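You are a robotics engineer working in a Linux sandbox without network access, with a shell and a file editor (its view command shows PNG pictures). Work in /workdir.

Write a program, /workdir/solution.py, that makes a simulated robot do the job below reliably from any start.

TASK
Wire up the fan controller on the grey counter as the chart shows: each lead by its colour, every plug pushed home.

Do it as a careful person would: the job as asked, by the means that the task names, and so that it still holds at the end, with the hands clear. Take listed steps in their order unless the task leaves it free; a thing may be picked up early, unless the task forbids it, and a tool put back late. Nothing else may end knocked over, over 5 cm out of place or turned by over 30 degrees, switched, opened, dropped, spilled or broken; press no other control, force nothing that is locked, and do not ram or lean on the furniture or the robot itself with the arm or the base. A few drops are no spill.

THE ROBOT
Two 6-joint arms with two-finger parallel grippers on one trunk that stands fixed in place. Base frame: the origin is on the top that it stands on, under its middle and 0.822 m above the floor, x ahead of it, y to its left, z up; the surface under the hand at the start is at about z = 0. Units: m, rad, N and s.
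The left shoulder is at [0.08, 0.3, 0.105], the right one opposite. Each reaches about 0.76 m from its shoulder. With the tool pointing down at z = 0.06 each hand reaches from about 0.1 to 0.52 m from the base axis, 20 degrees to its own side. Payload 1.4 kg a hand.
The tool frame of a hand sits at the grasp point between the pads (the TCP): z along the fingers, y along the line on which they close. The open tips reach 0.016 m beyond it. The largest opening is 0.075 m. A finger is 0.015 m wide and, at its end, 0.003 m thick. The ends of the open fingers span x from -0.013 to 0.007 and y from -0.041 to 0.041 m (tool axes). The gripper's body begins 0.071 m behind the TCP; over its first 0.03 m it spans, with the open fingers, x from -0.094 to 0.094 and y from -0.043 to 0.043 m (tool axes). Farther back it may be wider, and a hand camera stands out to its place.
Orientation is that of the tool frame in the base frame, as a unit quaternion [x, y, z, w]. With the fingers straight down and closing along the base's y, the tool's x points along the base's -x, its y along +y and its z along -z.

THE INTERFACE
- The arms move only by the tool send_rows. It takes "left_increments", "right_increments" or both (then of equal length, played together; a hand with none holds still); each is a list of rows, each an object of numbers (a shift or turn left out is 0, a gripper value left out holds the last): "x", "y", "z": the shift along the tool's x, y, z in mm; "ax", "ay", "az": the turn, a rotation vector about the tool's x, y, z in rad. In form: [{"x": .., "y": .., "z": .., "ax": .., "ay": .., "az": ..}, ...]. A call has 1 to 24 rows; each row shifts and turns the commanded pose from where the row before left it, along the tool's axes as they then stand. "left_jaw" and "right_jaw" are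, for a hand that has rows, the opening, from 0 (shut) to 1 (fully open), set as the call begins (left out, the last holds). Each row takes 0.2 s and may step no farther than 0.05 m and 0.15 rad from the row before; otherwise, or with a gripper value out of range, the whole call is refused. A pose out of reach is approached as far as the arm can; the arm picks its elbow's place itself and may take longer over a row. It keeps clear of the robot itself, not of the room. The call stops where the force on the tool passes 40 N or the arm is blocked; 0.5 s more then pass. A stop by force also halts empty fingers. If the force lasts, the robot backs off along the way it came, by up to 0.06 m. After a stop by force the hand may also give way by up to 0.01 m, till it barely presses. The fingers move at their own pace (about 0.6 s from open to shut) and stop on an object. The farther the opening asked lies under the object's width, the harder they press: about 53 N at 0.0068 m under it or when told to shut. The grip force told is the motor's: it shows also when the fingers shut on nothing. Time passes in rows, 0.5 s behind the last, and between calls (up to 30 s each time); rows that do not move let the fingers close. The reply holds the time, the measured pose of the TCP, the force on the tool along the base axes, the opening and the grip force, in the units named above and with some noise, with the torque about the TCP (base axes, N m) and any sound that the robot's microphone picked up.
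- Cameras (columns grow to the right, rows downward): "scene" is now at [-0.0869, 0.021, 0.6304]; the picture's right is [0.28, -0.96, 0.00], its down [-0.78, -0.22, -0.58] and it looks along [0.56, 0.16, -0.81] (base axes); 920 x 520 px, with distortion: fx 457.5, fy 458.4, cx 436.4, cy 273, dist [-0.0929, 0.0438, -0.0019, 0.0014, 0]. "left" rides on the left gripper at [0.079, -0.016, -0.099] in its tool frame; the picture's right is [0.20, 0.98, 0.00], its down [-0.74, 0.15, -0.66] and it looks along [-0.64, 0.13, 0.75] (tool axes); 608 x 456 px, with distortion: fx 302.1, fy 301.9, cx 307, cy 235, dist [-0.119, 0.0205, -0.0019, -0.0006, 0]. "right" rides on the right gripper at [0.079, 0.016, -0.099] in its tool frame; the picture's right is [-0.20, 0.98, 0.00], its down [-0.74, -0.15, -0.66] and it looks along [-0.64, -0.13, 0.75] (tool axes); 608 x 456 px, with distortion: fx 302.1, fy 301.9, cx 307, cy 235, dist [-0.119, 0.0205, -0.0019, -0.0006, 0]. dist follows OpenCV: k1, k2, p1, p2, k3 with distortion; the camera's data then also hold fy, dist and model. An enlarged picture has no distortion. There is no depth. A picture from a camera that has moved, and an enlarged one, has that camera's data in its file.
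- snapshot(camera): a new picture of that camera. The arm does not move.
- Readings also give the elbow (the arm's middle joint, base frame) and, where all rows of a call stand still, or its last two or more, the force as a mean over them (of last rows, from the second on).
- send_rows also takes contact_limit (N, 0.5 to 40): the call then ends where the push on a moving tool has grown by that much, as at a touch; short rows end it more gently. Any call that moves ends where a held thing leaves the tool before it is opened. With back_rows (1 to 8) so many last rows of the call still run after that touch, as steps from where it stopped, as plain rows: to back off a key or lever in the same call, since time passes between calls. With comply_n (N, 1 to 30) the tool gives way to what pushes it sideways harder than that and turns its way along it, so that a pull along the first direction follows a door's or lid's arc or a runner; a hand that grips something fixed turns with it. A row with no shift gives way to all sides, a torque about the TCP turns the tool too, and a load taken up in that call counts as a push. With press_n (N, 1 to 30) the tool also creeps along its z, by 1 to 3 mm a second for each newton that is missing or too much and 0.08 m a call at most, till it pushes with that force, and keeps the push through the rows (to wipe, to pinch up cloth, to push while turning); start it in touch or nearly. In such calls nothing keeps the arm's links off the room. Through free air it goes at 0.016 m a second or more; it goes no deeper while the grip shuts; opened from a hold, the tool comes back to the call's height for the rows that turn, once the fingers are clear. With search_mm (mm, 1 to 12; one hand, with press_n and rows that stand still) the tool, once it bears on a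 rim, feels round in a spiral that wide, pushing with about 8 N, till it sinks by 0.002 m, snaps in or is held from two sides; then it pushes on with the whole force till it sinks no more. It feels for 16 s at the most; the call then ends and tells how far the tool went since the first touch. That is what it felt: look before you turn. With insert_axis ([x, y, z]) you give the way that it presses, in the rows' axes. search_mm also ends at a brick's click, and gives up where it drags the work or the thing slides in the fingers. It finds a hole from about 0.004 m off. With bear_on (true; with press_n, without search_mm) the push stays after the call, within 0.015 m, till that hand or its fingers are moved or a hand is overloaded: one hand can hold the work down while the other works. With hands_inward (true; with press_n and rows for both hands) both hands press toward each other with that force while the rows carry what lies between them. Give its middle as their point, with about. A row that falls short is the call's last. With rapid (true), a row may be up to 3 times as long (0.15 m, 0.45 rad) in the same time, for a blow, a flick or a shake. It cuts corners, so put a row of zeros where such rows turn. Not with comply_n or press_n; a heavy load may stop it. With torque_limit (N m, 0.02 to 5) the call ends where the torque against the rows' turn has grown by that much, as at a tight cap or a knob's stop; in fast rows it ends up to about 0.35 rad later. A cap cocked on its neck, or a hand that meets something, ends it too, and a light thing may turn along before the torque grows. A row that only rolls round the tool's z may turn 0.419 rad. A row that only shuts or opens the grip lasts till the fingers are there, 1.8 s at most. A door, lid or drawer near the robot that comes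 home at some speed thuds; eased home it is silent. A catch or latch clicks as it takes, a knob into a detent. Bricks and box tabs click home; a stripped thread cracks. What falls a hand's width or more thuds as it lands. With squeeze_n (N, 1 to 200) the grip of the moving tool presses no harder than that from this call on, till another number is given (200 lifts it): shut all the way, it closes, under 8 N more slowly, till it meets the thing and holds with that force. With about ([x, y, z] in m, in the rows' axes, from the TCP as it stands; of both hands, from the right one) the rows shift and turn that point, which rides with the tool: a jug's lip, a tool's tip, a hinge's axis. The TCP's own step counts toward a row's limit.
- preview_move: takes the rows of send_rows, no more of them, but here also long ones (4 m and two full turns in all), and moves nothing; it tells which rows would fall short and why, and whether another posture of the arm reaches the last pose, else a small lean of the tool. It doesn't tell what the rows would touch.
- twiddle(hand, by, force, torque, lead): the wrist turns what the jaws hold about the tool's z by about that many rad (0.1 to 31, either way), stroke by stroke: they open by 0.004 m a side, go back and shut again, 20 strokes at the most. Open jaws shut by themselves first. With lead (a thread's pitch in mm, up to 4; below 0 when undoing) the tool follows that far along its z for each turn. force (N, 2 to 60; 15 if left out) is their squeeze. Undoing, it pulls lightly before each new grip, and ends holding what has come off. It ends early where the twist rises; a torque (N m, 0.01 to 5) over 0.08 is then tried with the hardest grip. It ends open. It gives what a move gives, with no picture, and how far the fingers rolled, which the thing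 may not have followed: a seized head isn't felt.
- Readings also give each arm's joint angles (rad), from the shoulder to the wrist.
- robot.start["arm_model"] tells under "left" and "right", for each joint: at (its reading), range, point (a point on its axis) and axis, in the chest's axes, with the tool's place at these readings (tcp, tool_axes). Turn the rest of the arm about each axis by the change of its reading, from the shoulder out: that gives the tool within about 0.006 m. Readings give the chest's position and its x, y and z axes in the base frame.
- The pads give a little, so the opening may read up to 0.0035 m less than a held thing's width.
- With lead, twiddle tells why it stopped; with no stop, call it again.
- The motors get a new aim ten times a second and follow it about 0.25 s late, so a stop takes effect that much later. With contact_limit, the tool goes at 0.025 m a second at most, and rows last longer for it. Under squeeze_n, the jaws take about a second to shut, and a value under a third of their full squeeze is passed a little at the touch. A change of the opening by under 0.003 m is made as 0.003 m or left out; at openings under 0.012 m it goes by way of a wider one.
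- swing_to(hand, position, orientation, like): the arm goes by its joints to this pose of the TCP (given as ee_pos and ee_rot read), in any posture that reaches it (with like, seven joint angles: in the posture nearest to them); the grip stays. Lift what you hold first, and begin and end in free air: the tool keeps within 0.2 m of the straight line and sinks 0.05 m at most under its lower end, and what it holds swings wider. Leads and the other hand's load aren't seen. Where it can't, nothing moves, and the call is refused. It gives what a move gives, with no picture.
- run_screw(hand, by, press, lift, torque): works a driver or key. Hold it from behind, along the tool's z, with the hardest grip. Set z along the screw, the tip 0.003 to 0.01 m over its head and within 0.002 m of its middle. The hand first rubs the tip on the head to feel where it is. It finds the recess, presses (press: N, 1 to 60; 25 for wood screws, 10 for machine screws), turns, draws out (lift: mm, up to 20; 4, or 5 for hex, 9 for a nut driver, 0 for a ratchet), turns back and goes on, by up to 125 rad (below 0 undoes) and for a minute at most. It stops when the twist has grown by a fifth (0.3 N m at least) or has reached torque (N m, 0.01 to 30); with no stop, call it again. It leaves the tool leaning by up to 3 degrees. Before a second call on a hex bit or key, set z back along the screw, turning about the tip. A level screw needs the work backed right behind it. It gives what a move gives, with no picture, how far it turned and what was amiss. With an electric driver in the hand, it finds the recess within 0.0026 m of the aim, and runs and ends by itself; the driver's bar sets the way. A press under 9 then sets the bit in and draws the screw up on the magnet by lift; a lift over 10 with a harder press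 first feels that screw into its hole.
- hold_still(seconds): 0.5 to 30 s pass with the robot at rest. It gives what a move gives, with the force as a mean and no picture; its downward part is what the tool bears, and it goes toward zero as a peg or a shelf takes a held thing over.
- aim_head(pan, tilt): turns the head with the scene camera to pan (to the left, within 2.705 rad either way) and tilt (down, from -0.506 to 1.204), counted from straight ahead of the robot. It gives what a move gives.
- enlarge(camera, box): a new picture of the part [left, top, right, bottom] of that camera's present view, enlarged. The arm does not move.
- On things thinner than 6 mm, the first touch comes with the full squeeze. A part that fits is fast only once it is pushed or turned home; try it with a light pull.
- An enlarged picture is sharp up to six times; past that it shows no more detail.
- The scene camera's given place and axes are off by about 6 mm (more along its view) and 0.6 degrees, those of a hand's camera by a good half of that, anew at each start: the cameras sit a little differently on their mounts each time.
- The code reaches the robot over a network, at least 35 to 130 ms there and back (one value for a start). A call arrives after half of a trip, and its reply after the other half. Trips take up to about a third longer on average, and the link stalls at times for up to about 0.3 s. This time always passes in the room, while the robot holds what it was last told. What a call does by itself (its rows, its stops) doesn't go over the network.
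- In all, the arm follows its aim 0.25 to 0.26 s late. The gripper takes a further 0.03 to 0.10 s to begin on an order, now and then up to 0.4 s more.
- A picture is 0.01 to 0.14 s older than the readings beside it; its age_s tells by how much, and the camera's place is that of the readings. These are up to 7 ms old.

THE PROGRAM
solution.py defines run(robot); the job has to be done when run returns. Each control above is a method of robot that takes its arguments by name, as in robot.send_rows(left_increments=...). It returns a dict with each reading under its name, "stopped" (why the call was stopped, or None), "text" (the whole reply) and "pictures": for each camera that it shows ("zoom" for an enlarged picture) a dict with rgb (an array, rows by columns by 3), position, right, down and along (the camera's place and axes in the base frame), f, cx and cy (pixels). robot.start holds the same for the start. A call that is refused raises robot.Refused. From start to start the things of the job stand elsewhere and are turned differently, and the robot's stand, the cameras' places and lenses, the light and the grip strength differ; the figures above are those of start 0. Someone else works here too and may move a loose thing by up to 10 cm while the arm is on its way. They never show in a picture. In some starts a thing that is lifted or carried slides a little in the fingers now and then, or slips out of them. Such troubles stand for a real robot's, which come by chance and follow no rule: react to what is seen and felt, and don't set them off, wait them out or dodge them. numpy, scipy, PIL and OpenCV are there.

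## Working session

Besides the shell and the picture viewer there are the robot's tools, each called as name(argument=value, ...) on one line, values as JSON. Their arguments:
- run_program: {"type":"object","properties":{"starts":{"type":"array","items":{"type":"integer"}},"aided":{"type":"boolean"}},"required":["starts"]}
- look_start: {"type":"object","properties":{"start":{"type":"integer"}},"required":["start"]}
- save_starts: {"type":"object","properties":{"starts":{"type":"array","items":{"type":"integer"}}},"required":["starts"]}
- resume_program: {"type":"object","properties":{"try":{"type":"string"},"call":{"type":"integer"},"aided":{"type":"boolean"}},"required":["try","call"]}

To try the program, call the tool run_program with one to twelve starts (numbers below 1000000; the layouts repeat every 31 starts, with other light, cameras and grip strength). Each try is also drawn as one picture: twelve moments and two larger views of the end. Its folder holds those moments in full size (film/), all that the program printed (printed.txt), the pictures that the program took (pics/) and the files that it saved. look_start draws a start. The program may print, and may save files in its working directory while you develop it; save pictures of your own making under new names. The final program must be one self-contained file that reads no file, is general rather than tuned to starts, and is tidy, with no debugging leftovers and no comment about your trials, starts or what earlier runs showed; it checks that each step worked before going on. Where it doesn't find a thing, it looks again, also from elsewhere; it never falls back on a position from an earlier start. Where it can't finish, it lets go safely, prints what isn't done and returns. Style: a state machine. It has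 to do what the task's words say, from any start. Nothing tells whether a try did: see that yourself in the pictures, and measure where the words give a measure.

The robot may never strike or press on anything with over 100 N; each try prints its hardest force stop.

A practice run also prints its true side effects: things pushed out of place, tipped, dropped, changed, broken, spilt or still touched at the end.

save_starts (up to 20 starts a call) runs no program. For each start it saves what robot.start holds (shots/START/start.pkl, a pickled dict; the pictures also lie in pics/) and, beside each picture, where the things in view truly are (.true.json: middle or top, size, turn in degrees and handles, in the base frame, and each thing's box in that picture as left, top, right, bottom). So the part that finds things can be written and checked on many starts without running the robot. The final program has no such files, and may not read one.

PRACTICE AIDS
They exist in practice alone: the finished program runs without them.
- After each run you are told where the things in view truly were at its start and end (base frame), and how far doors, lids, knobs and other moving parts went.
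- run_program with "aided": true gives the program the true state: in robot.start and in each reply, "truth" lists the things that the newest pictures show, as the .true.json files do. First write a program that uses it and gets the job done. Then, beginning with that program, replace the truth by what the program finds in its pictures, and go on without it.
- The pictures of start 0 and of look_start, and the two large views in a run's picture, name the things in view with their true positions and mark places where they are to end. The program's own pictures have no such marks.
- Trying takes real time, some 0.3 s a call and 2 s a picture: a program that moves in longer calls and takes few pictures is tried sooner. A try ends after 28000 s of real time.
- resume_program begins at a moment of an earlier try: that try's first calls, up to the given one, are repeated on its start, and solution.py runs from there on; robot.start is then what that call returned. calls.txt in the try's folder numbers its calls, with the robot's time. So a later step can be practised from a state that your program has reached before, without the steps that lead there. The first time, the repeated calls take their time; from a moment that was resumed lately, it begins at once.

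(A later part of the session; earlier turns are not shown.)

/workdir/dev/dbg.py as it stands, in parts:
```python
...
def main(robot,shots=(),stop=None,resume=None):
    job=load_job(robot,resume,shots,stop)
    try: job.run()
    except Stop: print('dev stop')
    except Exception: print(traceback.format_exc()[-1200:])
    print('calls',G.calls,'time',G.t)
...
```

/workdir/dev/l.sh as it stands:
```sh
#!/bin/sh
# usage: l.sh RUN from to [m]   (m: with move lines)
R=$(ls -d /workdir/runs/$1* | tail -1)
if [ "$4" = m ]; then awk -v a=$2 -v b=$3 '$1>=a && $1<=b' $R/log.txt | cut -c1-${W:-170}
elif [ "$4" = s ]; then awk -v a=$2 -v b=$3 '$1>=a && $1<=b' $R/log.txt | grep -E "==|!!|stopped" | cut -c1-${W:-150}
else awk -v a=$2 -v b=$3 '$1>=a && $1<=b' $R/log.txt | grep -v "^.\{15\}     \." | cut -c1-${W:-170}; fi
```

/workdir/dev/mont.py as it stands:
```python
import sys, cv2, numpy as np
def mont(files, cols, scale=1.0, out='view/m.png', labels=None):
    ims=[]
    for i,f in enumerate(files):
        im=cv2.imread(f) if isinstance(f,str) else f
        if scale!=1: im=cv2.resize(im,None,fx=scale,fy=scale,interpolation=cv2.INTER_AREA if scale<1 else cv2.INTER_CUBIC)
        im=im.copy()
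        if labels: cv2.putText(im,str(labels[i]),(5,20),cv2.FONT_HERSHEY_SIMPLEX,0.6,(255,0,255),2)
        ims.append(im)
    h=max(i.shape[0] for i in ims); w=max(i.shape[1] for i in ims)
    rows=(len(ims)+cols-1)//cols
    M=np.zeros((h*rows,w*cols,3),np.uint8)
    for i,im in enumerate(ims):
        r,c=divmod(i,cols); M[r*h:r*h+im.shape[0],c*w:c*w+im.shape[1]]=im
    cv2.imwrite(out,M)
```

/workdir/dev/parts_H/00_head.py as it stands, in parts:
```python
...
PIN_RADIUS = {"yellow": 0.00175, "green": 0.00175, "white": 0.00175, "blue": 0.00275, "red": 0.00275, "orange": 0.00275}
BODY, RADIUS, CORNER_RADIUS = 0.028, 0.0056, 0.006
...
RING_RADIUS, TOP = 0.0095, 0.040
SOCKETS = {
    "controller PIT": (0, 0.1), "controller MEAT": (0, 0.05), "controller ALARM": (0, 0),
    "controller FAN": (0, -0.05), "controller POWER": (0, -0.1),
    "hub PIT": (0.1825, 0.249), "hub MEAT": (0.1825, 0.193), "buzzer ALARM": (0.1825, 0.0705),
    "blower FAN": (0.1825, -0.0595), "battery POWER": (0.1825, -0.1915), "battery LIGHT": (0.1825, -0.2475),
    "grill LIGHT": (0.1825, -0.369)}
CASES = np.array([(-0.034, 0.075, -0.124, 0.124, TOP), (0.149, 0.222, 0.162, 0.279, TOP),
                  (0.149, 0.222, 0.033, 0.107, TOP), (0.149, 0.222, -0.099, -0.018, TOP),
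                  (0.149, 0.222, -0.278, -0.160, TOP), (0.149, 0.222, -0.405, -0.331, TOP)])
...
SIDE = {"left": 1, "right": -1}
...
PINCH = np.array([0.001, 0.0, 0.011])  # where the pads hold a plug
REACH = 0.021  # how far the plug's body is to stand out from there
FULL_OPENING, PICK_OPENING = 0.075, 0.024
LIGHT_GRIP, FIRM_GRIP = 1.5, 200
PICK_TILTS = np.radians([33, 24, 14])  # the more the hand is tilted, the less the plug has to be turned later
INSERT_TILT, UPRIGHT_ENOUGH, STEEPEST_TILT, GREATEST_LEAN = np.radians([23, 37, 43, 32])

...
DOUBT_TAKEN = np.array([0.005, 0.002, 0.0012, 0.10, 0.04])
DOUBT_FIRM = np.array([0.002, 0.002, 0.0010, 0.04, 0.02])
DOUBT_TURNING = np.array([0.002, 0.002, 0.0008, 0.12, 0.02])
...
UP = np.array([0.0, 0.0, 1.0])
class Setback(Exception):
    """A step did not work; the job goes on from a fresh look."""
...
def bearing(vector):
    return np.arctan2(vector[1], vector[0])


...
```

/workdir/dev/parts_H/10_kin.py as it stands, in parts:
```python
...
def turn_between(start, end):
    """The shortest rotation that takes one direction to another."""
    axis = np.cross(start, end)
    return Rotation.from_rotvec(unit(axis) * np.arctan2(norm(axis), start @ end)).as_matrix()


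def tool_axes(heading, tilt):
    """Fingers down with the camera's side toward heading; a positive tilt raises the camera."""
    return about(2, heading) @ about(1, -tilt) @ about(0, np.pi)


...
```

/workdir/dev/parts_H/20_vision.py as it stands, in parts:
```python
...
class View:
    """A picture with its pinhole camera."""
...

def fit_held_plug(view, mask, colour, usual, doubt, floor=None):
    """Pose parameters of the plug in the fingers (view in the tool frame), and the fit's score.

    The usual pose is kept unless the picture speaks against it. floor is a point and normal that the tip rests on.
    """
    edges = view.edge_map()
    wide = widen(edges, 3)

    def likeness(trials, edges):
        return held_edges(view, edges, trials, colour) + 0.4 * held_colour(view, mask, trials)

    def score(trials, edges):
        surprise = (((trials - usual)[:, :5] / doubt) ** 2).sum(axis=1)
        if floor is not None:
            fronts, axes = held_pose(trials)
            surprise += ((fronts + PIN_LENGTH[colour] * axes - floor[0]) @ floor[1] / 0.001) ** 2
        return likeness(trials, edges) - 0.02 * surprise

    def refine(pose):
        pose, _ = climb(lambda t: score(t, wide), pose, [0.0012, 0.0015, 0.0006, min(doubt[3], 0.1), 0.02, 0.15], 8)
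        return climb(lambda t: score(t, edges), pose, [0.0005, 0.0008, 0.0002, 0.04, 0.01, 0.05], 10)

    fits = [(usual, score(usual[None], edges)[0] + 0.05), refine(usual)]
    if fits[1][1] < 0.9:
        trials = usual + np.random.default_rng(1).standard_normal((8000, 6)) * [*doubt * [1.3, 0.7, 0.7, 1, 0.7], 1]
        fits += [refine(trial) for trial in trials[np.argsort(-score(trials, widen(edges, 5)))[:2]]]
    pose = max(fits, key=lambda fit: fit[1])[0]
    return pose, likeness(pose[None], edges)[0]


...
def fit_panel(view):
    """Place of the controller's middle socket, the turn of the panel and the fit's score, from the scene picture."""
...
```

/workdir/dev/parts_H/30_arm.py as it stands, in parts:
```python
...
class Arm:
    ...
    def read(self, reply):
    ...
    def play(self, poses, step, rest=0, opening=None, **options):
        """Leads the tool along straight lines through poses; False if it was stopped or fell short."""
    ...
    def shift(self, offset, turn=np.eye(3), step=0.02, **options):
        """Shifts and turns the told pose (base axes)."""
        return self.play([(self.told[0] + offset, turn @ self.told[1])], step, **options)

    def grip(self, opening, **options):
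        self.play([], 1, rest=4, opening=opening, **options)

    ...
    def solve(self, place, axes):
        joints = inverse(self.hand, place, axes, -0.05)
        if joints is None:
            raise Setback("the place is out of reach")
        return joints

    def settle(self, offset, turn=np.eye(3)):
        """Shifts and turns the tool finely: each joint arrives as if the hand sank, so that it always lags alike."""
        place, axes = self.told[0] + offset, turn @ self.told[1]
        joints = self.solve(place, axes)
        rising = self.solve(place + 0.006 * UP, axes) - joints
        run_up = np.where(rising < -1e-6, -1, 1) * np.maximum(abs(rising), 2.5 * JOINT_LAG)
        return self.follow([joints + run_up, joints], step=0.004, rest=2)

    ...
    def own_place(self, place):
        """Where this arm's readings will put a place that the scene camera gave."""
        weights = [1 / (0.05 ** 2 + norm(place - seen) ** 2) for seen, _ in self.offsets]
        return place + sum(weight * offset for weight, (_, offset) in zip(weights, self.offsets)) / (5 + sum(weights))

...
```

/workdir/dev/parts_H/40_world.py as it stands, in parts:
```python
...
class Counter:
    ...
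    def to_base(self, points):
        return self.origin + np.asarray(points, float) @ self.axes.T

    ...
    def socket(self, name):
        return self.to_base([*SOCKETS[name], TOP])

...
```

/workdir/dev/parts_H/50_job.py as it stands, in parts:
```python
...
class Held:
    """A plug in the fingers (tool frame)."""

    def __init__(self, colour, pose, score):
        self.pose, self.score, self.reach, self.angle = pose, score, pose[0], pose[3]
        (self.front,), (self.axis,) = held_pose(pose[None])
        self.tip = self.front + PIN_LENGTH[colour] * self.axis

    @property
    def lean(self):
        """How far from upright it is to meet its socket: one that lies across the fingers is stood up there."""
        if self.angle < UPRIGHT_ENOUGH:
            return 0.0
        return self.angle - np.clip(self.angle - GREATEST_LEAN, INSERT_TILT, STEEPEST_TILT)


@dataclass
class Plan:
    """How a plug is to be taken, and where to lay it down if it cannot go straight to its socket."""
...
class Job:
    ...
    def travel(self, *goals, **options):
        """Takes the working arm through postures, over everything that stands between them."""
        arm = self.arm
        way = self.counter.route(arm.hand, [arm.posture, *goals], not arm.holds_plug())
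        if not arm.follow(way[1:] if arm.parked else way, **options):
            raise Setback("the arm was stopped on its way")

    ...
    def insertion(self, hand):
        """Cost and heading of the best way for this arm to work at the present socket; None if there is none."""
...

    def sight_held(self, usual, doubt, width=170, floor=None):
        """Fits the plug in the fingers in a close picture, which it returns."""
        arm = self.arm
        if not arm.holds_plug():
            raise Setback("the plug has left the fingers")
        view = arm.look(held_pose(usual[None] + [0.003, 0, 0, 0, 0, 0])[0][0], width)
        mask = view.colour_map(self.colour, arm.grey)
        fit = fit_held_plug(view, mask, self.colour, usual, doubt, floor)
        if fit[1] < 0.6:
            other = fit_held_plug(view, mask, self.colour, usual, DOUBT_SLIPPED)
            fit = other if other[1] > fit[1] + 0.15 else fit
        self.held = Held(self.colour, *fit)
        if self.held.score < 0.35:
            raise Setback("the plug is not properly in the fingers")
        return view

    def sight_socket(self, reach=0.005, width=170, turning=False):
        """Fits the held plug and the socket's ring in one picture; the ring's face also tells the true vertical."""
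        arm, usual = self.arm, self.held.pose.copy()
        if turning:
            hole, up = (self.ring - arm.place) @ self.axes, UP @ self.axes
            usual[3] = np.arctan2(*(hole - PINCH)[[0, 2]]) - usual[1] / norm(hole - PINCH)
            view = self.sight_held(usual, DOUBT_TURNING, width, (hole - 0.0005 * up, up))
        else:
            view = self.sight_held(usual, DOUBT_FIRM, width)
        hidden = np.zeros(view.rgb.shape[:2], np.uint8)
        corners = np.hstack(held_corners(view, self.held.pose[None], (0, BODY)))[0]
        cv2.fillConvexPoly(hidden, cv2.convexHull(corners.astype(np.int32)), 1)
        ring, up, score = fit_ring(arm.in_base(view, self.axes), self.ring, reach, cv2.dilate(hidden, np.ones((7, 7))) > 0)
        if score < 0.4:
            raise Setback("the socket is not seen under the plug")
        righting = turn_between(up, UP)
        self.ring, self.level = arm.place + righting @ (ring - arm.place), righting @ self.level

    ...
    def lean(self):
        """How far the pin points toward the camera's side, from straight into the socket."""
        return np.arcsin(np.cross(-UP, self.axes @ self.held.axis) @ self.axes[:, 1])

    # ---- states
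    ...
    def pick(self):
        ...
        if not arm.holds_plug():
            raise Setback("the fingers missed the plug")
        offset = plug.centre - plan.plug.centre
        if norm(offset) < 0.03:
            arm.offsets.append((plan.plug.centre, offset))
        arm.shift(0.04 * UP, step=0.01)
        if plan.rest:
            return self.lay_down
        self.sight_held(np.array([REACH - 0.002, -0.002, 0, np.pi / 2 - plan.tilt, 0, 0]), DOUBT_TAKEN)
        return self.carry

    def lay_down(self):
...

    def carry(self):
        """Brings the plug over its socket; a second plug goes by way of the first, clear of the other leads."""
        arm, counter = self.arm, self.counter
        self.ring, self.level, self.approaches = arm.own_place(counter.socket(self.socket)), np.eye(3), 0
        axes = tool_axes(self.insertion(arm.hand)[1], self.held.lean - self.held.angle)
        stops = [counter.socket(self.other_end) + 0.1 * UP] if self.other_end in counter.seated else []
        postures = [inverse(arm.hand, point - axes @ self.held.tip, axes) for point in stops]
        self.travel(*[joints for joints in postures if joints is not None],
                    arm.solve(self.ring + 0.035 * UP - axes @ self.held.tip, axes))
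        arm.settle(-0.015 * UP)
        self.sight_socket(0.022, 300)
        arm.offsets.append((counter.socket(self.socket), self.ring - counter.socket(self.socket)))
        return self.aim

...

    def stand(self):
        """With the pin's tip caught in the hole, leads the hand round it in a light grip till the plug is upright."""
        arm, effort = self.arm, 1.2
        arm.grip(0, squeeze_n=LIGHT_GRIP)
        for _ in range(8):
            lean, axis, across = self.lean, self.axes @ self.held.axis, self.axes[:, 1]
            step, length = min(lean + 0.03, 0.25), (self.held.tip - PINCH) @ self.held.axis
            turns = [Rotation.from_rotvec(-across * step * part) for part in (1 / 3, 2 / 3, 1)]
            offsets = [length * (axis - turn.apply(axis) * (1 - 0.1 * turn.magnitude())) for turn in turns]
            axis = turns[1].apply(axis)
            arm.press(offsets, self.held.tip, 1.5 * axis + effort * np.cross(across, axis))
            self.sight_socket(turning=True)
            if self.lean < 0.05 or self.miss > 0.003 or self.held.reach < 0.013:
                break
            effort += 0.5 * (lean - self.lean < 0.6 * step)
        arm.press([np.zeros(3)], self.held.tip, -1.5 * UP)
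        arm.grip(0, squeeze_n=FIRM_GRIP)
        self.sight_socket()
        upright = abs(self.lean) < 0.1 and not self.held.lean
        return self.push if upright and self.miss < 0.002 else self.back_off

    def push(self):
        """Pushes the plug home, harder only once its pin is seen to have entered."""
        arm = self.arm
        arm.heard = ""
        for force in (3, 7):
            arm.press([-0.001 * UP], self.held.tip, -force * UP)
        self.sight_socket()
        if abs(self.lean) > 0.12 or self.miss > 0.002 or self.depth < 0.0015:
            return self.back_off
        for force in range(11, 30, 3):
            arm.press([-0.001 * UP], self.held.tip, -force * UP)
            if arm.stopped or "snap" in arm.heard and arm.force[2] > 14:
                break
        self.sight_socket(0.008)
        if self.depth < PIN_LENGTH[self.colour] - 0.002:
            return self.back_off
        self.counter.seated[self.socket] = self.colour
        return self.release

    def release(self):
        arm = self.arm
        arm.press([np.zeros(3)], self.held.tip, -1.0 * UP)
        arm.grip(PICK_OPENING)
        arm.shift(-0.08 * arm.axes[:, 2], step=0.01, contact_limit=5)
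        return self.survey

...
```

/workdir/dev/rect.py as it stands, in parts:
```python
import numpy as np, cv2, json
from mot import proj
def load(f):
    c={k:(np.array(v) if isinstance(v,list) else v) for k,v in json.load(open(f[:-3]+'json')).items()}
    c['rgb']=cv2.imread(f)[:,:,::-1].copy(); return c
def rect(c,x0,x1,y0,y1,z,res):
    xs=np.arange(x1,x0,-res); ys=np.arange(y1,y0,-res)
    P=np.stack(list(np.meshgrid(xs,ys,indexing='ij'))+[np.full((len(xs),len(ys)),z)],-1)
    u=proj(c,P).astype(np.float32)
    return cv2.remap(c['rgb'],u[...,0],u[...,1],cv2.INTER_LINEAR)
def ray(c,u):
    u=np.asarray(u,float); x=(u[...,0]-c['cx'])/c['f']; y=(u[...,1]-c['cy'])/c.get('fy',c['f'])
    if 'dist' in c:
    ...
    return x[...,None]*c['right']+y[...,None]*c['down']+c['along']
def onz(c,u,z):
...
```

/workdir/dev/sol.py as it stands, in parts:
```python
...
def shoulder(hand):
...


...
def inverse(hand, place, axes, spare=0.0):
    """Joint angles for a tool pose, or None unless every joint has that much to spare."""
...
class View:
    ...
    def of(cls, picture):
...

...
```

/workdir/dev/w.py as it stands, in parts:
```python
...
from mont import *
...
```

```bash
cd /workdir && python - <<'E'
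s=open('dev/parts/50_job.py').read()
# Held: no lean
a=s.index("    @property\n    def lean(self):\n        \"\"\"How far from upright it is to meet"); b=s.index("@dataclass\nclass Plan")
s=s[:a].rstrip()+"\n\n\n"+s[b:]
s=s.replace('''    def sight_socket(self, reach=0.005, width=170, turning=False):
        """Fits the held plug and the socket's ring in one picture; the ring's face also tells the true vertical."""
        arm, usual = self.arm, self.held.pose.copy()
        if turning:
            hole, up = (self.ring - arm.place) @ self.axes, UP @ self.axes
            usual[3] = np.arctan2(*(hole - PINCH)[[0, 2]]) - usual[1] / norm(hole - PINCH)
            view = self.sight_held(usual, DOUBT_TURNING, width, (hole - 0.0005 * up, up))
        else:
            view = self.sight_held(usual, DOUBT_FIRM, width)
''','''    def sight_socket(self, reach=0.005, width=170):
        """Fits the held plug and the socket's ring in one picture; the ring's face also tells the true vertical."""
        arm = self.arm
        view = self.sight_held(self.held.pose, DOUBT_FIRM, width)
''')
s=s.replace("def sight_held(self, usual, doubt, width=170, floor=None):","def sight_held(self, usual, doubt, width=170):").replace("usual, doubt, floor)","usual, doubt)")
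s=s.replace('''        """How far the pin points toward the camera's side, from straight into the socket."""
        return np.arcsin(np.cross(-UP, self.axes @ self.held.axis) @ self.axes[:, 1])
''','''        """How far the pin points from straight into the socket."""
        return np.arcsin(norm((self.axes @ self.held.axis)[:2]))
''')
s=s.replace('''DOUBT_TAKEN)
        return self.carry
''','''DOUBT_TAKEN)
        return self.stand
''')
a=s.index("    def carry(self):"); b=s.index("    def release(self):")
s=s[:a]+'''    def stand(self):
        """Leads the pin against the controller's rear wall in a light grip, which swings the plug upright in the fingers."""
        arm, counter, held = self.arm, self.counter, self.held
        inward, lane = -counter.axes[:, 0], np.clip(SOCKETS[self.socket][1], -0.1, 0.1)
        spot = arm.own_place(counter.to_base([CASES[0, 1], lane, TOP - 0.011]))
        tilt = max(np.radians(38) - held.angle, -STEEPEST_TILT)
        axes = tool_axes(bearing(inward), tilt)
        place = spot - 0.016 * inward - axes @ held.tip
        self.travel(arm.solve(place + 0.03 * UP, axes))
        arm.shift(-0.03 * UP, rest=1)
        for _ in range(5):
            before = arm.place
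            arm.shift(0.008 * inward, step=0.004, rest=1)
            if (arm.place - before) @ inward < 0.004:
                break
        tip = arm.place + arm.axes @ held.tip
        arm.grip(0, squeeze_n=LIGHT_GRIP)
        poses = []
        for part in (0.25, 0.5, 0.75, 1):
            pose = held.pose.copy()
            pose[3] += part * (INSERT_TILT - held.angle)
            axes = tool_axes(bearing(inward), tilt + part * (np.radians(16) - INSERT_TILT - tilt))
            poses.append((tip + 0.003 * inward - axes @ Held(self.colour, pose, 1).tip, axes))
        arm.play(poses, 0.003, rest=2)
        local = (tip - arm.place) @ arm.axes - PINCH
        pose[3] = np.arctan2(local[0], local[2]) - pose[1] / norm(local)
        print('predicted', np.degrees(pose[3]))
        arm.grip(0, squeeze_n=FIRM_GRIP)
        arm.play([(arm.place - 0.008 * inward, arm.axes), (arm.place - 0.008 * inward + 0.035 * UP, arm.axes)], 0.01)
        self.sight_held(pose, DOUBT_TAKEN)
        return self.carry if self.held.angle < UPRIGHT_ENOUGH else self.stand

    def carry(self):
        """Brings the plug over its socket."""
        arm, counter = self.arm, self.counter
        self.ring, self.level, self.approaches = arm.own_place(counter.socket(self.socket)), np.eye(3), 0
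        axes = tool_axes(self.insertion(arm.hand)[1], -self.held.angle)
        self.travel(arm.solve(self.ring + 0.035 * UP - axes @ self.held.tip, axes))
        arm.settle(-0.015 * UP)
        self.sight_socket(0.022, 300)
        arm.offsets.append((counter.socket(self.socket), self.ring - counter.socket(self.socket)))
        return self.aim

    def aim(self):
        """Brings the pin's tip straight over the hole and lowers it in."""
        arm = self.arm
        self.approaches += 1
        if self.approaches > 8:
            raise Setback("the plug does not go in")
        for count in range(6):
            straight = self.lean < 0.025 + 0.01 * count
            if count and straight and self.miss < 0.0006 + 0.0001 * count and -0.007 < self.depth < -0.001:
                break
            turn = np.eye(3) if straight else turn_between(self.axes @ self.held.axis, -UP)
            arm.settle(self.ring + 0.004 * UP - arm.place - turn @ self.axes @ self.held.tip, turn)
            self.sight_socket()
        return self.push

    def back_off(self):
        return self.aim

    def push(self):
        return None

'''+s[s.index("    def release(self):"):]
open('dev/parts/50_job.py','w').write(s)
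h=open('dev/parts/00_head.py').read()
h=h.replace("LIGHT_GRIP, FIRM_GRIP = 1.5, 200","LIGHT_GRIP, FIRM_GRIP = 3, 200").replace("INSERT_TILT, UPRIGHT_ENOUGH, STEEPEST_TILT, GREATEST_LEAN = np.radians([23, 37, 43, 32])","INSERT_TILT, UPRIGHT_ENOUGH, STEEPEST_TILT = np.radians([14, 27, 35])")
open('dev/parts/00_head.py','w').write(h)
v=open('dev/parts/20_vision.py').read()
v=v.replace("usual, doubt, floor=None):","usual, doubt):").replace(" floor is a point and normal that the tip rests on.","")
a=v.index("        surprise = (((trials"); b=v.index("    def refine(pose):")
v=v[:a]+"        return likeness(trials, edges) - 0.02 * (((trials - usual)[:, :5] / doubt) ** 2).sum(axis=1)\n\n"+v[b:]
open('dev/parts/20_vision.py','w').write(v)
E
sh dev/build.sh; cat > solution.py <<'E'
import sys; sys.path.insert(0,'/workdir/dev')
import dbg
def run(robot): dbg.main(robot,shots=('stand',))
E
```

```text
(no output)
```

run_program(starts=[0])

```text
start 0: the program ran to its end; ended at 96 s after 83 calls; force stops 0; side effects: blue lead b is still touched; blue lead is still touched; picture: runs/032_start0/film.png
truly, at the start (base frame, m): yellow lead middle [0.345, 0.491, 0.002]; yellow plug middle [0.366, 0.359, 0.006], turned -162.0 degrees; yellow plug middle [0.408, 0.373, 0.006], turned 18.0 degrees; green lead middle [0.235, -0.189, 0.002]; green plug middle [0.204, -0.059, 0.006], turned -176.0 degrees; green plug middle [0.248, -0.056, 0.006], turned 4.0 degrees; white lead middle [0.417, -0.247, 0.002]; white plug middle [0.403, -0.115, 0.006], turned 176.0 degrees; white plug middle [0.447, -0.118, 0.006], turned -4.0 degrees; blue lead middle [0.207, 0.465, 0.002]; blue plug middle [0.186, 0.335, 0.006], turned -180.0 degrees; blue plug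 middle [0.23, 0.336, 0.006], turned -180.0 degrees; red lead middle [0.262, 0.169, 0.002]; red plug middle [0.234, 0.041, 0.006], turned 178.0 degrees; red plug middle [0.278, 0.039, 0.006], turned 143.0 degrees; orange lead middle [0.355, -0.226, 0.002]
truly, at the end (base frame, m): yellow lead middle [0.346, 0.491, 0.002]; yellow plug middle [0.366, 0.359, 0.006], turned -162.0 degrees; yellow plug middle [0.408, 0.373, 0.006], turned 18.0 degrees; green lead middle [0.235, -0.189, 0.002]; green plug middle [0.204, -0.059, 0.006], turned -176.0 degrees; green plug middle [0.248, -0.056, 0.006], turned 4.0 degrees; white lead middle [0.417, -0.247, 0.002]; white plug middle [0.403, -0.115, 0.006], turned 176.0 degrees; white plug middle [0.447, -0.118, 0.006], turned -4.0 degrees; blue lead middle [0.392, 0.197, 0.041]; blue plug middle [0.253, 0.306, 0.006], turned 80.0 degrees; blue plug middle [0.338, 0.079, 0.069], turned 142.0 degrees; red lead middle [0.262, 0.169, 0.002]; red plug middle [0.234, 0.041, 0.006], turned 178.0 degrees; red plug middle [0.278, 0.039, 0.006], turned 143.0 degrees; orange lead middle [0.355, -0.226, 0.002]
predicted 42.44159287699969
predicted 7.037498334877174
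predicted 37.511159980520674
predicted 8.95442587944297
calls 83 time 96.0
```

```bash
cd /workdir && sh dev/l.sh 032 31 83 m | cut -c1-150; python dev/w.py 032 3 520 32-74
```

```text
  31   30   18      . send_ l 4  p [233.8 351.9  58.2] F [ 0.3 -0.5 -1.7] w 10.7 
  32   30   18   held 1.10 [17.8 -2.4 -0. ] [56.7  0.3 -5.7]
  32   30   18 == stand blue controller FAN left
  33   35   22      . send_ l 23  p [444.2  85.9  97.2] F [-2.   1.7 -0.7] w 10.7 
  34   36   23      . send_ l 3  p [443.1  85.8  68.7] F [1.  0.3 0.1] w 10.7 
  35   37   24      . send_ l 3  p [436.5  86.7  64.8] F [ 1.7 -1.  -0.3] w 10.7 
  36   38   25      . send_ l 3  p [428.   86.2  64.6] F [ 1.7 -1.3 -0.7] w 10.7 
  37   40   25      . send_ l 3  p [425.9  85.7  64.8] F [ 3.6 -0.6  0.4] w 10.7 
  38   41   26      . send_ l 4 {'squeeze_n': 3, 'left_jaw': 0.0} p [426.1  85.7  65. ] F [ 1.1 -0.6 -1. ] w 11.5 
  39   43   27      . send_ l 6  p [431.9  81.3  66.1] F [ 3.7 -1.2  1.1] w 11.5 
  40   44   28      . send_ l 4 {'squeeze_n': 200, 'left_jaw': 0.0} p [431.7  81.6  64.8] F [ 5.1 -1.4  0.6] w 10.7 
  41   46   29      . send_ l 7  p [439.4  81.5  90.3] F [ 3.5 -2.  -0.1] w 10.7 ['left hand out of reach, approached as far as the arm can: row 7 (ro
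  42   46   30   held 1.04 [17.9 -2.7  0. ] [53.4  0.1 -4.8]
  43   46   31 == stand blue controller FAN left
  44   49   32      . send_ l 8  p [444.1  86.6  98.5] F [ 0.   0.4 -1.1] w 10.7 
  45   50   33      . send_ l 3  p [443.8  86.3  69.2] F [ 2.7 -0.5  0.4] w 10.7 
  46   51   34      . send_ l 3  p [435.9  87.   69.5] F [ 1.7 -0.8  0.5] w 10.7 
  47   52   34      . send_ l 3  p [428.3  86.7  69.3] F [ 1.7 -1.4  0.6] w 10.7 
  48   53   35      . send_ l 3  p [426.8  86.3  69.9] F [ 2.5 -0.8  0.3] w 10.7 
  49   55   36      . send_ l 4 {'squeeze_n': 3, 'left_jaw': 0.0} p [426.8  86.5  69.9] F [ 3.2 -1.  -0.9] w 11.5 
  50   56   37      . send_ l 7  p [417.4  87.1  77.6] F [-2.   1.  -0.7] w 11.5 
  51   58   38      . send_ l 4 {'squeeze_n': 200, 'left_jaw': 0.0} p [417.5  87.3  78.1] F [-3.3  1.  -1.1] w 10.7 
  52   59   39      . send_ l 5  p [424.1  88.4  88.7] F [-0.8 -0.5  0.6] w 10.7 ['left hand out of reach, approached as far as the arm can: row 3 (ro
  53   59   40   held 0.53 [12.7 -3.1  1.2] [ 5.5  0.5 29.9]
  53   59   40   held 1.09 [17.9 -3.   0.1] [55.3 -0.1 -4.8]
  54   59   41 == stand blue controller FAN left
  55   62   43      . send_ l 8  p [442.5  87.5  95.2] F [-0.7  0.2 -0.1] w 10.7 
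  56   63   44      . send_ l 3  p [442.8  86.4  66.9] F [ 2.1 -1.6  0.1] w 10.7 
  57   64   45      . send_ l 3  p [435.   85.7  66.4] F [ 1.2 -0.5  0.4] w 10.7 
  58   65   46      . send_ l 3  p [427.6  86.4  66.1] F [ 1.3 -1.5 -0.1] w 10.7 
  59   66   47      . send_ l 3  p [426.1  85.9  67.1] F [ 4.2 -0.7  0.1] w 10.7 
  60   68   48      . send_ l 4 {'squeeze_n': 3, 'left_jaw': 0.0} p [426.1  85.5  67.5] F [ 0.1  0.9 -1.4] w 11.5 
  61   70   50      . send_ l 6  p [429.7  83.   69. ] F [ 0.4  0.7 -0.7] w 11.8 
  62   71   51      . send_ l 4 {'squeeze_n': 200, 'left_jaw': 0.0} p [429.4  83.2  69.6] F [ 1.9 -1.1  0.6] w 10.7 
  63   73   53      . send_ l 7  p [435.2  83.6  91.1] F [-1.1 -0.4 -1.4] w 10.7 ['left hand out of reach, approached as far as the arm can: row 7 (ro
  64   73   53   held 1.05 [18.5 -3.6 -0. ] [43.7  0.  -5.7]
  65   73   54 == stand blue controller FAN left
  66   76   56      . send_ l 8  p [447.9  85.3  98.5] F [ 0.9 -0.8 -0.9] w 10.7 
  67   77   57      . send_ l 3  p [445.3  86.1  70.1] F [ 3.2 -1.3  0.8] w 10.7 
  68   78   58      . send_ l 3  p [438.5  86.1  69.9] F [ 3.5 -1.   0.1] w 10.7 
  69   79   59      . send_ l 3  p [430.6  86.3  70.2] F [ 2.5 -0.7  0.5] w 10.7 
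  70   80   60      . send_ l 3  p [428.5  86.4  70.3] F [ 3.4 -0.8 -0.2] w 10.7 
  71   82   61      . send_ l 4 {'squeeze_n': 3, 'left_jaw': 0.0} p [428.3  86.4  70.4] F [ 3.2 -1.2  0.3] w 11.5 
  72   84   63      . send_ l 6  p [417.4  87.1  76.9] F [-2.2  1.7 -0.6] w 11.5 
  73   85   64      . send_ l 4 {'squeeze_n': 200, 'left_jaw': 0.0} p [417.5  87.1  76.9] F [-3.   0.7 -0.3] w 10.7 
  74   86   65      . send_ l 5  p [425.5  88.1  92.5] F [-2.1  0.9 -0.9] w 10.7 ['left hand out of reach, approached as far as the arm can: row 3 (ro
  75   86   66   held 0.83 [20.4 -1.4 -0. ] [20.3  2.6 -3.6]
  76   86   67 == carry blue controller FAN left
  77   88   68      . send_ l 8  p [334.4  88.6 120.4] F [ 1.5 -0.9  0.2] w 10.7 
  78   90   70      . send_ l 7  p [335.2  88.5 108.3] F [-0.5 -0.9  1.2] w 10.7 
  79   90   70   held 0.84 [19.8 -0.5 -0.3] [20.9  2.7 -4.3]
  79   90   70   ring 0.92 moved [-10.3  -6.9  -2.1] to_hole [ -5.  -11.8 -25.2] F [-0.5 -0.9  1.2] n [1.2 3.7] plug [-1.5 -6.3]
  79   90   70 == aim blue controller FAN left
  80   94   72      . send_ l 10  p [332.1  81.3  87.3] F [0.2 0.9 0.6] w 10.7 
  81   94   73   held 0.83 [18.5  0.7 -0.5] [22.1  2.7 -4.9]
  81   94   73   ring 0.82 moved [ 0.4 -0.5  0.7] to_hole [ 0.6 -1.7 -4.8] F [0.2 0.9 0.6] n [ 0.5 -0.1] plug [ 0.4 -0.8]
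  82   96   75      . send_ l 8  p [332.6  79.4  86.5] F [ 0.4 -0.7  1. ] w 10.7 
  83   96   76   held 0.83 [18.5  0.7 -0.5] [22.1  2.7 -4.9]
  83   96   76   ring 0.81 moved [-0.2 -0.5 -0.4] to_hole [ 0.  -0.3 -4.4] F [ 0.4 -0.7  1. ] n [-0.3  0.1] plug [ 0.6 -0.8]
  83   96   76 == push blue controller FAN left
/workdir/runs/032_start0 7
```

View /workdir/view/m0.png

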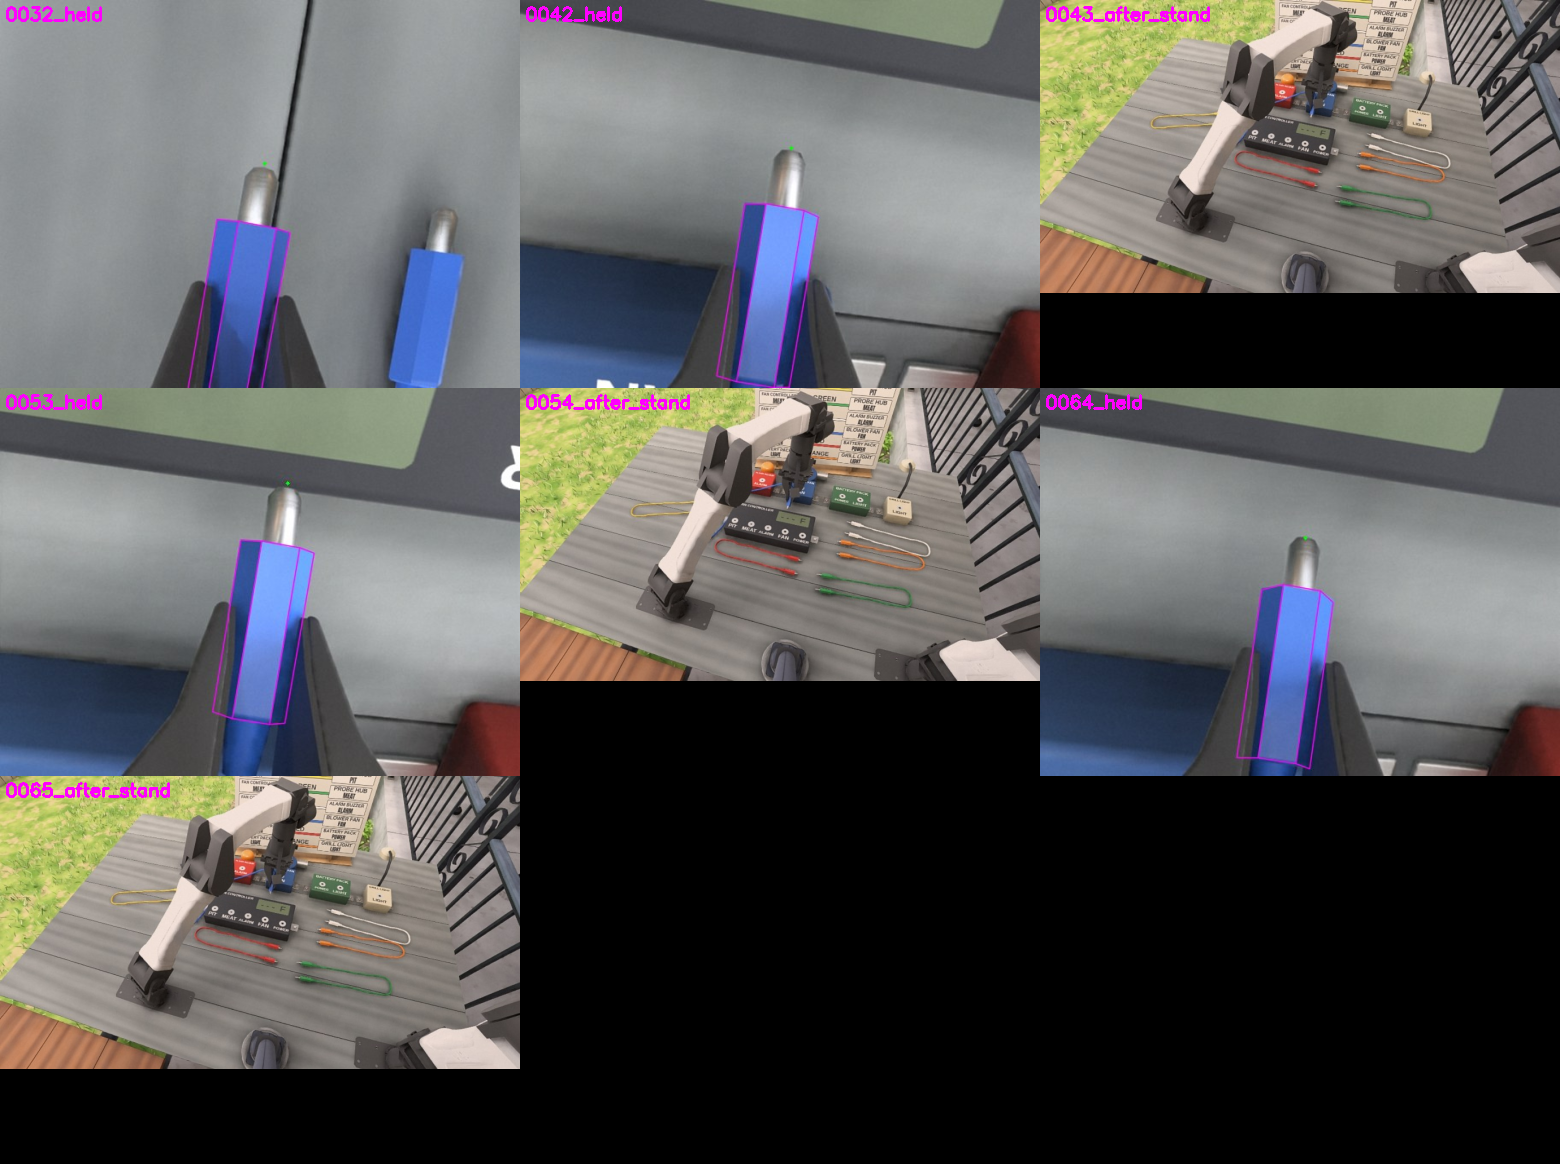

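```bash
cd /workdir && python - <<'E'
s=open('dev/parts/50_job.py').read()
a=s.index("    def stand(self):"); b=s.index("    def carry(self):")
s=s[:a]+'''    def stand(self):
        """Leads the plug against the controller's rear wall in a light grip, which swings it upright in the fingers."""
        arm, counter, held = self.arm, self.counter, self.held
        inward, lane = -counter.axes[:, 0], np.clip(SOCKETS[self.socket][1], -0.1, 0.1)
        edge = arm.own_place(counter.to_base([CASES[0, 1], lane, TOP]))
        tilt = np.clip(held.angle - GREATEST_LEAN, INSERT_TILT, STEEPEST_TILT)
        axes = tool_axes(bearing(inward), -tilt)
        ahead = (axes @ (held.tip - PINCH)) @ inward
        place = edge + 0.011 * UP - (ahead + 0.018) * inward - axes @ PINCH
        self.travel(arm.solve(place + 0.035 * UP, axes))
        arm.shift(-0.035 * UP, rest=1)
        for _ in range(5):
            before = arm.place
            arm.shift(0.008 * inward, step=0.004, rest=1)
            if (arm.place - before) @ inward < 0.004:
                break
        wall = (arm.place + arm.axes @ held.tip) @ inward + PIN_RADIUS[self.colour] / 2
        goal = wall - RADIUS - held.pose[1] - 0.013 * np.tan(max(INSERT_TILT - tilt, -0.2))
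        arm.grip(0, squeeze_n=LIGHT_GRIP)
        for rise in (0.003, 0, 0, 0, 0, 0):
            missing = goal - (arm.place + arm.axes @ PINCH) @ inward
            print('missing', missing, arm.force)
            if missing < 0.001:
                break
            arm.shift(min(missing, 0.014) * inward + rise * UP, step=0.003, rest=2)
        arm.grip(0, squeeze_n=FIRM_GRIP)
        arm.play([(arm.place - 0.008 * inward, axes), (arm.place - 0.008 * inward + 0.035 * UP, axes)], 0.01)
        usual = held.pose.copy()
        usual[3] = max(INSERT_TILT, tilt - 0.2)
        self.sight_held(usual, DOUBT_TAKEN)
        return self.carry if self.held.angle < UPRIGHT_ENOUGH else self.stand

'''+s[b:]
open('dev/parts/50_job.py','w').write(s)
h=open('dev/parts/00_head.py').read()
h=h.replace("LIGHT_GRIP, FIRM_GRIP = 3, 200","LIGHT_GRIP, FIRM_GRIP = 1.5, 200").replace("INSERT_TILT, UPRIGHT_ENOUGH, STEEPEST_TILT = np.radians([14, 27, 35])","INSERT_TILT, UPRIGHT_ENOUGH, STEEPEST_TILT, GREATEST_LEAN = np.radians([16, 28, 40, 34])")
open('dev/parts/00_head.py','w').write(h)
E
sh dev/build.sh; cat > solution.py <<'E'
import sys; sys.path.insert(0,'/workdir/dev')
import dbg
def run(robot): dbg.main(robot,shots=(),resume=('032',32))
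E
cat > /tmp/t.py <<'E'
import sys; sys.path.insert(0,'/workdir/dev')
from sol import *
for o in ((0.28,0.12),(0.35,0.12),(0.35,0.235),(0.28,0.235)):
  print(o)
  for n,(x,y) in list(SOCKETS.items())+[('wall+',(0.095,0.1)),('wall0',(0.095,0)),('wall-',(0.095,-0.1))]:
    p=np.array([o[0]+x,o[1]+y,TOP]); r=[]
    for hand in SIDE:
      ok=[]
      for t in range(0,45,2):
        h=np.pi if 'wall' in n else bearing(shoulder(hand)-p); A=tool_axes(h,-np.radians(t)); pl=p+REACH*UP-A@PINCH
        if all(inverse(hand,pl+z*UP,A,0.08) is not None for z in (0,0.045)): ok.append(t)
      r.append('%s-%s'%(ok[0],ok[-1]) if ok else 'x')
    print('  ',n.replace('controller','c'),*r,end=';')
  print()
E
python /tmp/t.py
```

```text
(0.28, 0.12)
   c PIT 0-44 34-44;   c MEAT 0-44 24-44;   c ALARM 0-44 14-44;   c FAN 0-44 8-44;   c POWER 0-44 4-44;   hub PIT 6-44 x;   hub MEAT 4-44 x;   buzzer ALARM 6-44 x;   blower FAN 14-44 28-44;   battery POWER 30-44 12-44;   battery LIGHT 38-44 10-44;   grill LIGHT x 6-44;   wall+ 0-44 x;   wall0 0-44 36-44;   wall- 8-44 12-44;
(0.35, 0.12)
   c PIT 0-44 40-44;   c MEAT 0-44 32-44;   c ALARM 0-44 22-44;   c FAN 0-44 14-44;   c POWER 4-44 8-44;   hub PIT 16-44 x;   hub MEAT 14-44 x;   buzzer ALARM 18-44 x;   blower FAN 26-44 40-44;   battery POWER 40-44 26-44;   battery LIGHT x 22-44;   grill LIGHT x 16-44;   wall+ 4-44 x;   wall0 8-44 x;   wall- 16-44 24-44;
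(0.35, 0.235)
   c PIT 0-44 x;   c MEAT 0-44 x;   c ALARM 0-44 42-44;   c FAN 0-44 34-44;   c POWER 0-44 26-44;   hub PIT 22-44 x;   hub MEAT 18-44 x;   buzzer ALARM 14-44 x;   blower FAN 18-44 x;   battery POWER 28-44 38-44;   battery LIGHT 34-44 32-44;   grill LIGHT x 20-44;   wall+ 2-44 x;   wall0 4-44 x;   wall- 6-44 x;
(0.28, 0.235)
   c PIT 0-44 x;   c MEAT 0-44 x;   c ALARM 0-44 36-44;   c FAN 0-44 28-44;   c POWER 0-44 18-44;   hub PIT 10-44 x;   hub MEAT 8-44 x;   buzzer ALARM 4-44 x;   blower FAN 6-44 x;   battery POWER 16-44 26-44;   battery LIGHT 22-44 20-44;   grill LIGHT 38-44 8-44;   wall+ 0-44 x;   wall0 0-44 x;   wall- 0-44 40-44;
```

resume_program(try="032_start0", call=32)

```text
start 0: the program ran to its end; ended at 60 s after 21 calls; force stops 0; side effects: blue lead b is still touched; blue lead is still touched; picture: runs/033_start0/film.png
truly, at the start (base frame, m): yellow lead middle [0.345, 0.491, 0.002]; yellow plug middle [0.366, 0.359, 0.006], turned -162.0 degrees; yellow plug middle [0.408, 0.373, 0.006], turned 18.0 degrees; green lead middle [0.235, -0.189, 0.002]; green plug middle [0.204, -0.059, 0.006], turned -176.0 degrees; green plug middle [0.248, -0.056, 0.006], turned 4.0 degrees; white lead middle [0.417, -0.247, 0.002]; white plug middle [0.403, -0.115, 0.006], turned 176.0 degrees; white plug middle [0.447, -0.118, 0.006], turned -4.0 degrees; blue lead middle [0.207, 0.465, 0.002]; blue plug middle [0.186, 0.335, 0.006], turned -180.0 degrees; blue plug middle [0.23, 0.336, 0.006], turned -180.0 degrees; red lead middle [0.262, 0.169, 0.002]; red plug middle [0.234, 0.041, 0.006], turned 178.0 degrees; red plug middle [0.278, 0.039, 0.006], turned 143.0 degrees; orange lead middle [0.355, -0.226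, 0.002]
truly, at the end (base frame, m): yellow lead middle [0.345, 0.491, 0.002]; yellow plug middle [0.366, 0.359, 0.006], turned -162.0 degrees; yellow plug middle [0.408, 0.373, 0.006], turned 18.0 degrees; green lead middle [0.235, -0.189, 0.002]; green plug middle [0.204, -0.059, 0.006], turned -176.0 degrees; green plug middle [0.248, -0.056, 0.006], turned 4.0 degrees; white lead middle [0.417, -0.247, 0.002]; white plug middle [0.403, -0.115, 0.006], turned 176.0 degrees; white plug middle [0.447, -0.118, 0.006], turned -4.0 degrees; blue lead middle [0.388, 0.196, 0.041]; blue plug middle [0.253, 0.305, 0.006], turned 80.0 degrees; blue plug middle [0.338, 0.079, 0.069], turned 146.0 degrees; red lead middle [0.262, 0.169, 0.002]; red plug middle [0.234, 0.041, 0.006], turned 178.0 degrees; red plug middle [0.278, 0.039, 0.006], turned 143.0 degrees; orange lead middle [0.355, -0.226, 0.002]
missing 0.012483756480965225 [ 1.7  0.  -0.6]
missing 0.0025086696166431444 [ 3.3 -0.4  0.7]
missing 0.0006277866267668242 [ 3.7 -1.6  0.7]
calls 53 time 60.0
```

```bash
cd /workdir && sh dev/l.sh 033 31 83 m | cut -c1-150; cat dev/data.py | head -30; ls shots | wc -l
```

```text
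  32    0    9 == stand blue controller FAN left
  33   35   12      . send_ l 23  p [442.7  86.2 100.5] F [-2.4  2.1 -1.5] w 10.7 
  34   36   13      . send_ l 3  p [443.4  86.2  67.5] F [0.2 0.4 1.9] w 10.7 
  35   37   14      . send_ l 3  p [436.5  86.2  63.3] F [ 1.2 -0.1 -0.1] w 10.7 
  36   38   14      . send_ l 3  p [428.3  86.8  62.5] F [ 1.4 -0.5  0.4] w 10.7 
  37   40   15      . send_ l 3  p [424.3  86.1  63.2] F [ 2.5 -0.3 -0.3] w 10.7 
  38   41   16      . send_ l 3  p [422.5  85.5  65. ] F [ 4.2 -1.7 -0.7] w 10.7 
  39   42   16      . send_ l 4 {'squeeze_n': 1.5, 'left_jaw': 0.0} p [422.4  85.4  65.2] F [ 1.7  0.  -0.6] w 11.6 
  40   44   18      . send_ l 7  p [412.3  84.4  69.3] F [ 3.3 -0.4  0.7] w 11.6 
  41   45   18      . send_ l 3  p [410.4  84.2  69.4] F [ 3.7 -1.6  0.7] w 11.6 
  42   47   19      . send_ l 4 {'squeeze_n': 200, 'left_jaw': 0.0} p [410.4  84.2  69.4] F [ 2.9  1.  -1.7] w 10.7 
  43   48   21      . send_ l 6  p [421.1  84.  101.9] F [-0.9  0.3 -1.3] w 10.7 
  44   48   21   held 0.63 [18.6 -3.1 -0.2] [27.1  0.4 -3.1]
  44   48   21 == carry blue controller FAN left
  45   51   23      . send_ l 8  p [337.   92.9 116.6] F [ 0.  -1.1  0.4] w 10.6 
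  46   53   25      . send_ l 7  p [335.7  90.4 103.3] F [ 0.  -0.4  0.8] w 10.6 
  47   53   26   held 1.01 [18.6 -3.1 -0.2] [27.1  0.4 -3.1]
  47   53   26   ring 0.92 moved [-10.1  -7.3  -2.2] to_hole [ -8.2 -10.5 -21.7] F [ 0.  -0.4  0.8] n [1.2 3.8] plug [-0.9 -4. ]
  47   53   26 == aim blue controller FAN left
  48   55   28      . send_ l 9  p [328.2  83.5  85.7] F [-0.3  0.1  0. ] w 10.6 
  49   55   29   held 1.03 [18.8 -3.6 -0.3] [28.5  0.3 -3.5]
  49   55   29   ring 0.85 moved [-0.1 -0.7  0.5] to_hole [-0.1 -1.8 -3.4] F [-0.3  0.1  0. ] n [-0.  -0.1] plug [ 1.1 -1. ]
  50   58   31      . send_ l 8  p [328.5  81.   86.7] F [0.6 0.6 0.5] w 10.6 
  51   58   31   held 1.05 [18.8 -3.6 -0.3] [28.5  0.3 -3.5]
  51   58   31   ring 0.85 moved [-0.  -0.1 -0. ] to_hole [-0.6  0.9 -4.5] F [0.6 0.6 0.5] n [ 0.2 -0. ] plug [ 0.8 -0.7]
  52   60   33      . send_ l 8  p [328.   81.9  87.2] F [-0.5 -0.6  0.5] w 10.6 
  53   60   34   held 1.04 [18.8 -3.6 -0.3] [28.5  0.3 -3.5]
  53   60   34   ring 0.85 moved [-0.2  0.2  0.1] to_hole [-0.2  0.1 -4.9] F [-0.5 -0.6  0.5] n [-0.1 -0. ] plug [ 0.9 -0.7]
  53   60   34 == push blue controller FAN left
import sys,glob,pickle,time; sys.path.insert(0,'/workdir/dev')
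from sol import *
from rect import load
from mont import mont
def mosaic(vs):
    f=vs[0].focal
    lo=np.min([-v.centre/v.focal for v in vs],0); hi=np.max([(np.array(v.rgb.shape[1::-1])-v.centre)/v.focal for v in vs],0)
    size=((hi-lo)*f).astype(int); M=np.zeros((size[1],size[0],3),np.float32)
    for v in vs:
        s=f/v.focal; A=np.array([[s,0,-lo[0]*f-s*v.centre[0]],[0,s,-lo[1]*f-s*v.centre[1]]])
        cv2.warpAffine(v.rgb,A,tuple(size),M,borderMode=cv2.BORDER_TRANSPARENT)
    return View(M,vs[0].origin,vs[0].axes,f,-lo*f)
def scenes():
    for d in sorted(glob.glob('/workdir/runs/016_*')):
        T=pickle.load(open(d+'/truth.pkl','rb'))
        V=mosaic([View.of(load(d+'/pics/%03d_zoom.png'%i)) for i in (7,8,9,10)])
        g=np.stack(np.meshgrid(np.linspace(0.1,0.45,40),np.linspace(-0.2,0.2,40),[0]),-1).reshape(-1,1,3)
        yield d,T,V,np.median(sample(V.rgb,V.project(g))[:,0],0)
def bgr(V): return np.ascontiguousarray(np.clip(V.rgb,0,255)[:,:,::-1].astype(np.uint8))
36
```

```bash
cd /workdir && ls shots/0 shots/0/pics; python - <<'E'
import json,glob
t=json.load(open(glob.glob('/workdir/shots/0/pics/*scene*.true.json')[0]))
t=t if isinstance(t,list) else list(t.values())[0]
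print([x.get('name') for x in t]); ls=glob.glob('/workdir/runs/016_*'); print(len(ls))
E
```

```text
shots/0:
pics
start.pkl

shots/0/pics:
000_left.json
000_left.png
000_left.true.json
000_right.json
000_right.png
000_right.true.json
000_scene.json
000_scene.png
000_scene.true.jsonTraceback (most recent call last):
  File "<stdin>", line 4, in <module>
TypeError: 'float' object is not iterable
```

```bash
cd /workdir && cat > /tmp/t.py <<'E'
import sys; sys.path.insert(0,'/workdir/dev')
from data import *
import json
t=json.load(open('/workdir/shots/0/pics/000_scene.true.json')); print(t.keys(), [x['name'] for x in t['things']] if 'things' in t else '')
O=[]
for s in range(31):
    st=pickle.load(open('/workdir/shots/%d/start.pkl'%s,'rb')); p=st['pictures']['scene']
    V=View.of(p); pl,turn,sc=fit_panel(V); O.append((s,*np.round(pl*1000),round(np.degrees(turn),1),round(sc,2)))
print([tuple(float(v) for v in o) for o in O])
E
python /tmp/t.py
```

```text
dict_keys(['time_s', 'things']) ['yellow lead', 'yellow plug', 'yellow plug', 'green lead', 'green plug', 'green plug', 'white lead', 'white plug', 'white plug', 'blue lead', 'blue plug', 'blue plug', 'red lead', 'red plug', 'red plug', 'orange lead']
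[(0.0, 342.0, 141.0, 0.4, 0.699999988079071), (1.0, 330.0, 136.0, 0.4, 0.699999988079071), (2.0, 345.0, 178.0, -1.1, 0.7400000095367432), (3.0, 347.0, 137.0, -0.0, 0.6700000166893005), (4.0, 342.0, 225.0, -0.1, 0.699999988079071), (5.0, 331.0, 125.0, 0.2, 0.6800000071525574), (6.0, 339.0, 233.0, -0.3, 0.75), (7.0, 347.0, 135.0, -0.8, 0.6100000143051147), (8.0, 329.0, 136.0, -0.4, 0.699999988079071), (9.0, 329.0, 126.0, -0.4, 0.699999988079071), (10.0, 341.0, 234.0, -0.1, 0.5699999928474426), (11.0, 349.0, 134.0, 0.8, 0.6600000262260437), (12.0, 340.0, 231.0, -0.3, 0.6000000238418579), (13.0, 340.0, 124.0, -0.5, 0.699999988079071), (14.0, 321.0, 129.0, 0.2, 0.6700000166893005), (15.0, 335.0, 182.0, 0.6, 0.6700000166893005), (16.0, 338.0, 138.0, 0.2, 0.6700000166893005), (17.0, 344.0, 137.0, -0.0, 0.6899999976158142), (18.0, 288.0, 137.0, -0.2, 0.6200000047683716), (19.0, 330.0, 137.0, 0.4, 0.6700000166893005), (20.0, 322.0, 123.0, -0.6, 0.5799999833106995), (21.0, 336.0, 130.0, -0.7, 0.6800000071525574), (22.0, 336.0, 236.0, -0.0, 0.7099999785423279), (23.0, 301.0, 193.0, 0.2, 0.6700000166893005), (24.0, 345.0, 134.0, -0.4, 0.6700000166893005), (25.0, 326.0, 225.0, 0.2, 0.6000000238418579), (26.0, 286.0, 138.0, 0.5, 0.6600000262260437), (27.0, 315.0, 124.0, -0.8, 0.6899999976158142), (28.0, 343.0, 231.0, -0.3, 0.6700000166893005), (29.0, 338.0, 130.0, -0.8, 0.6899999976158142), (30.0, 330.0, 224.0, -0.7, 0.5600000023841858)]
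```

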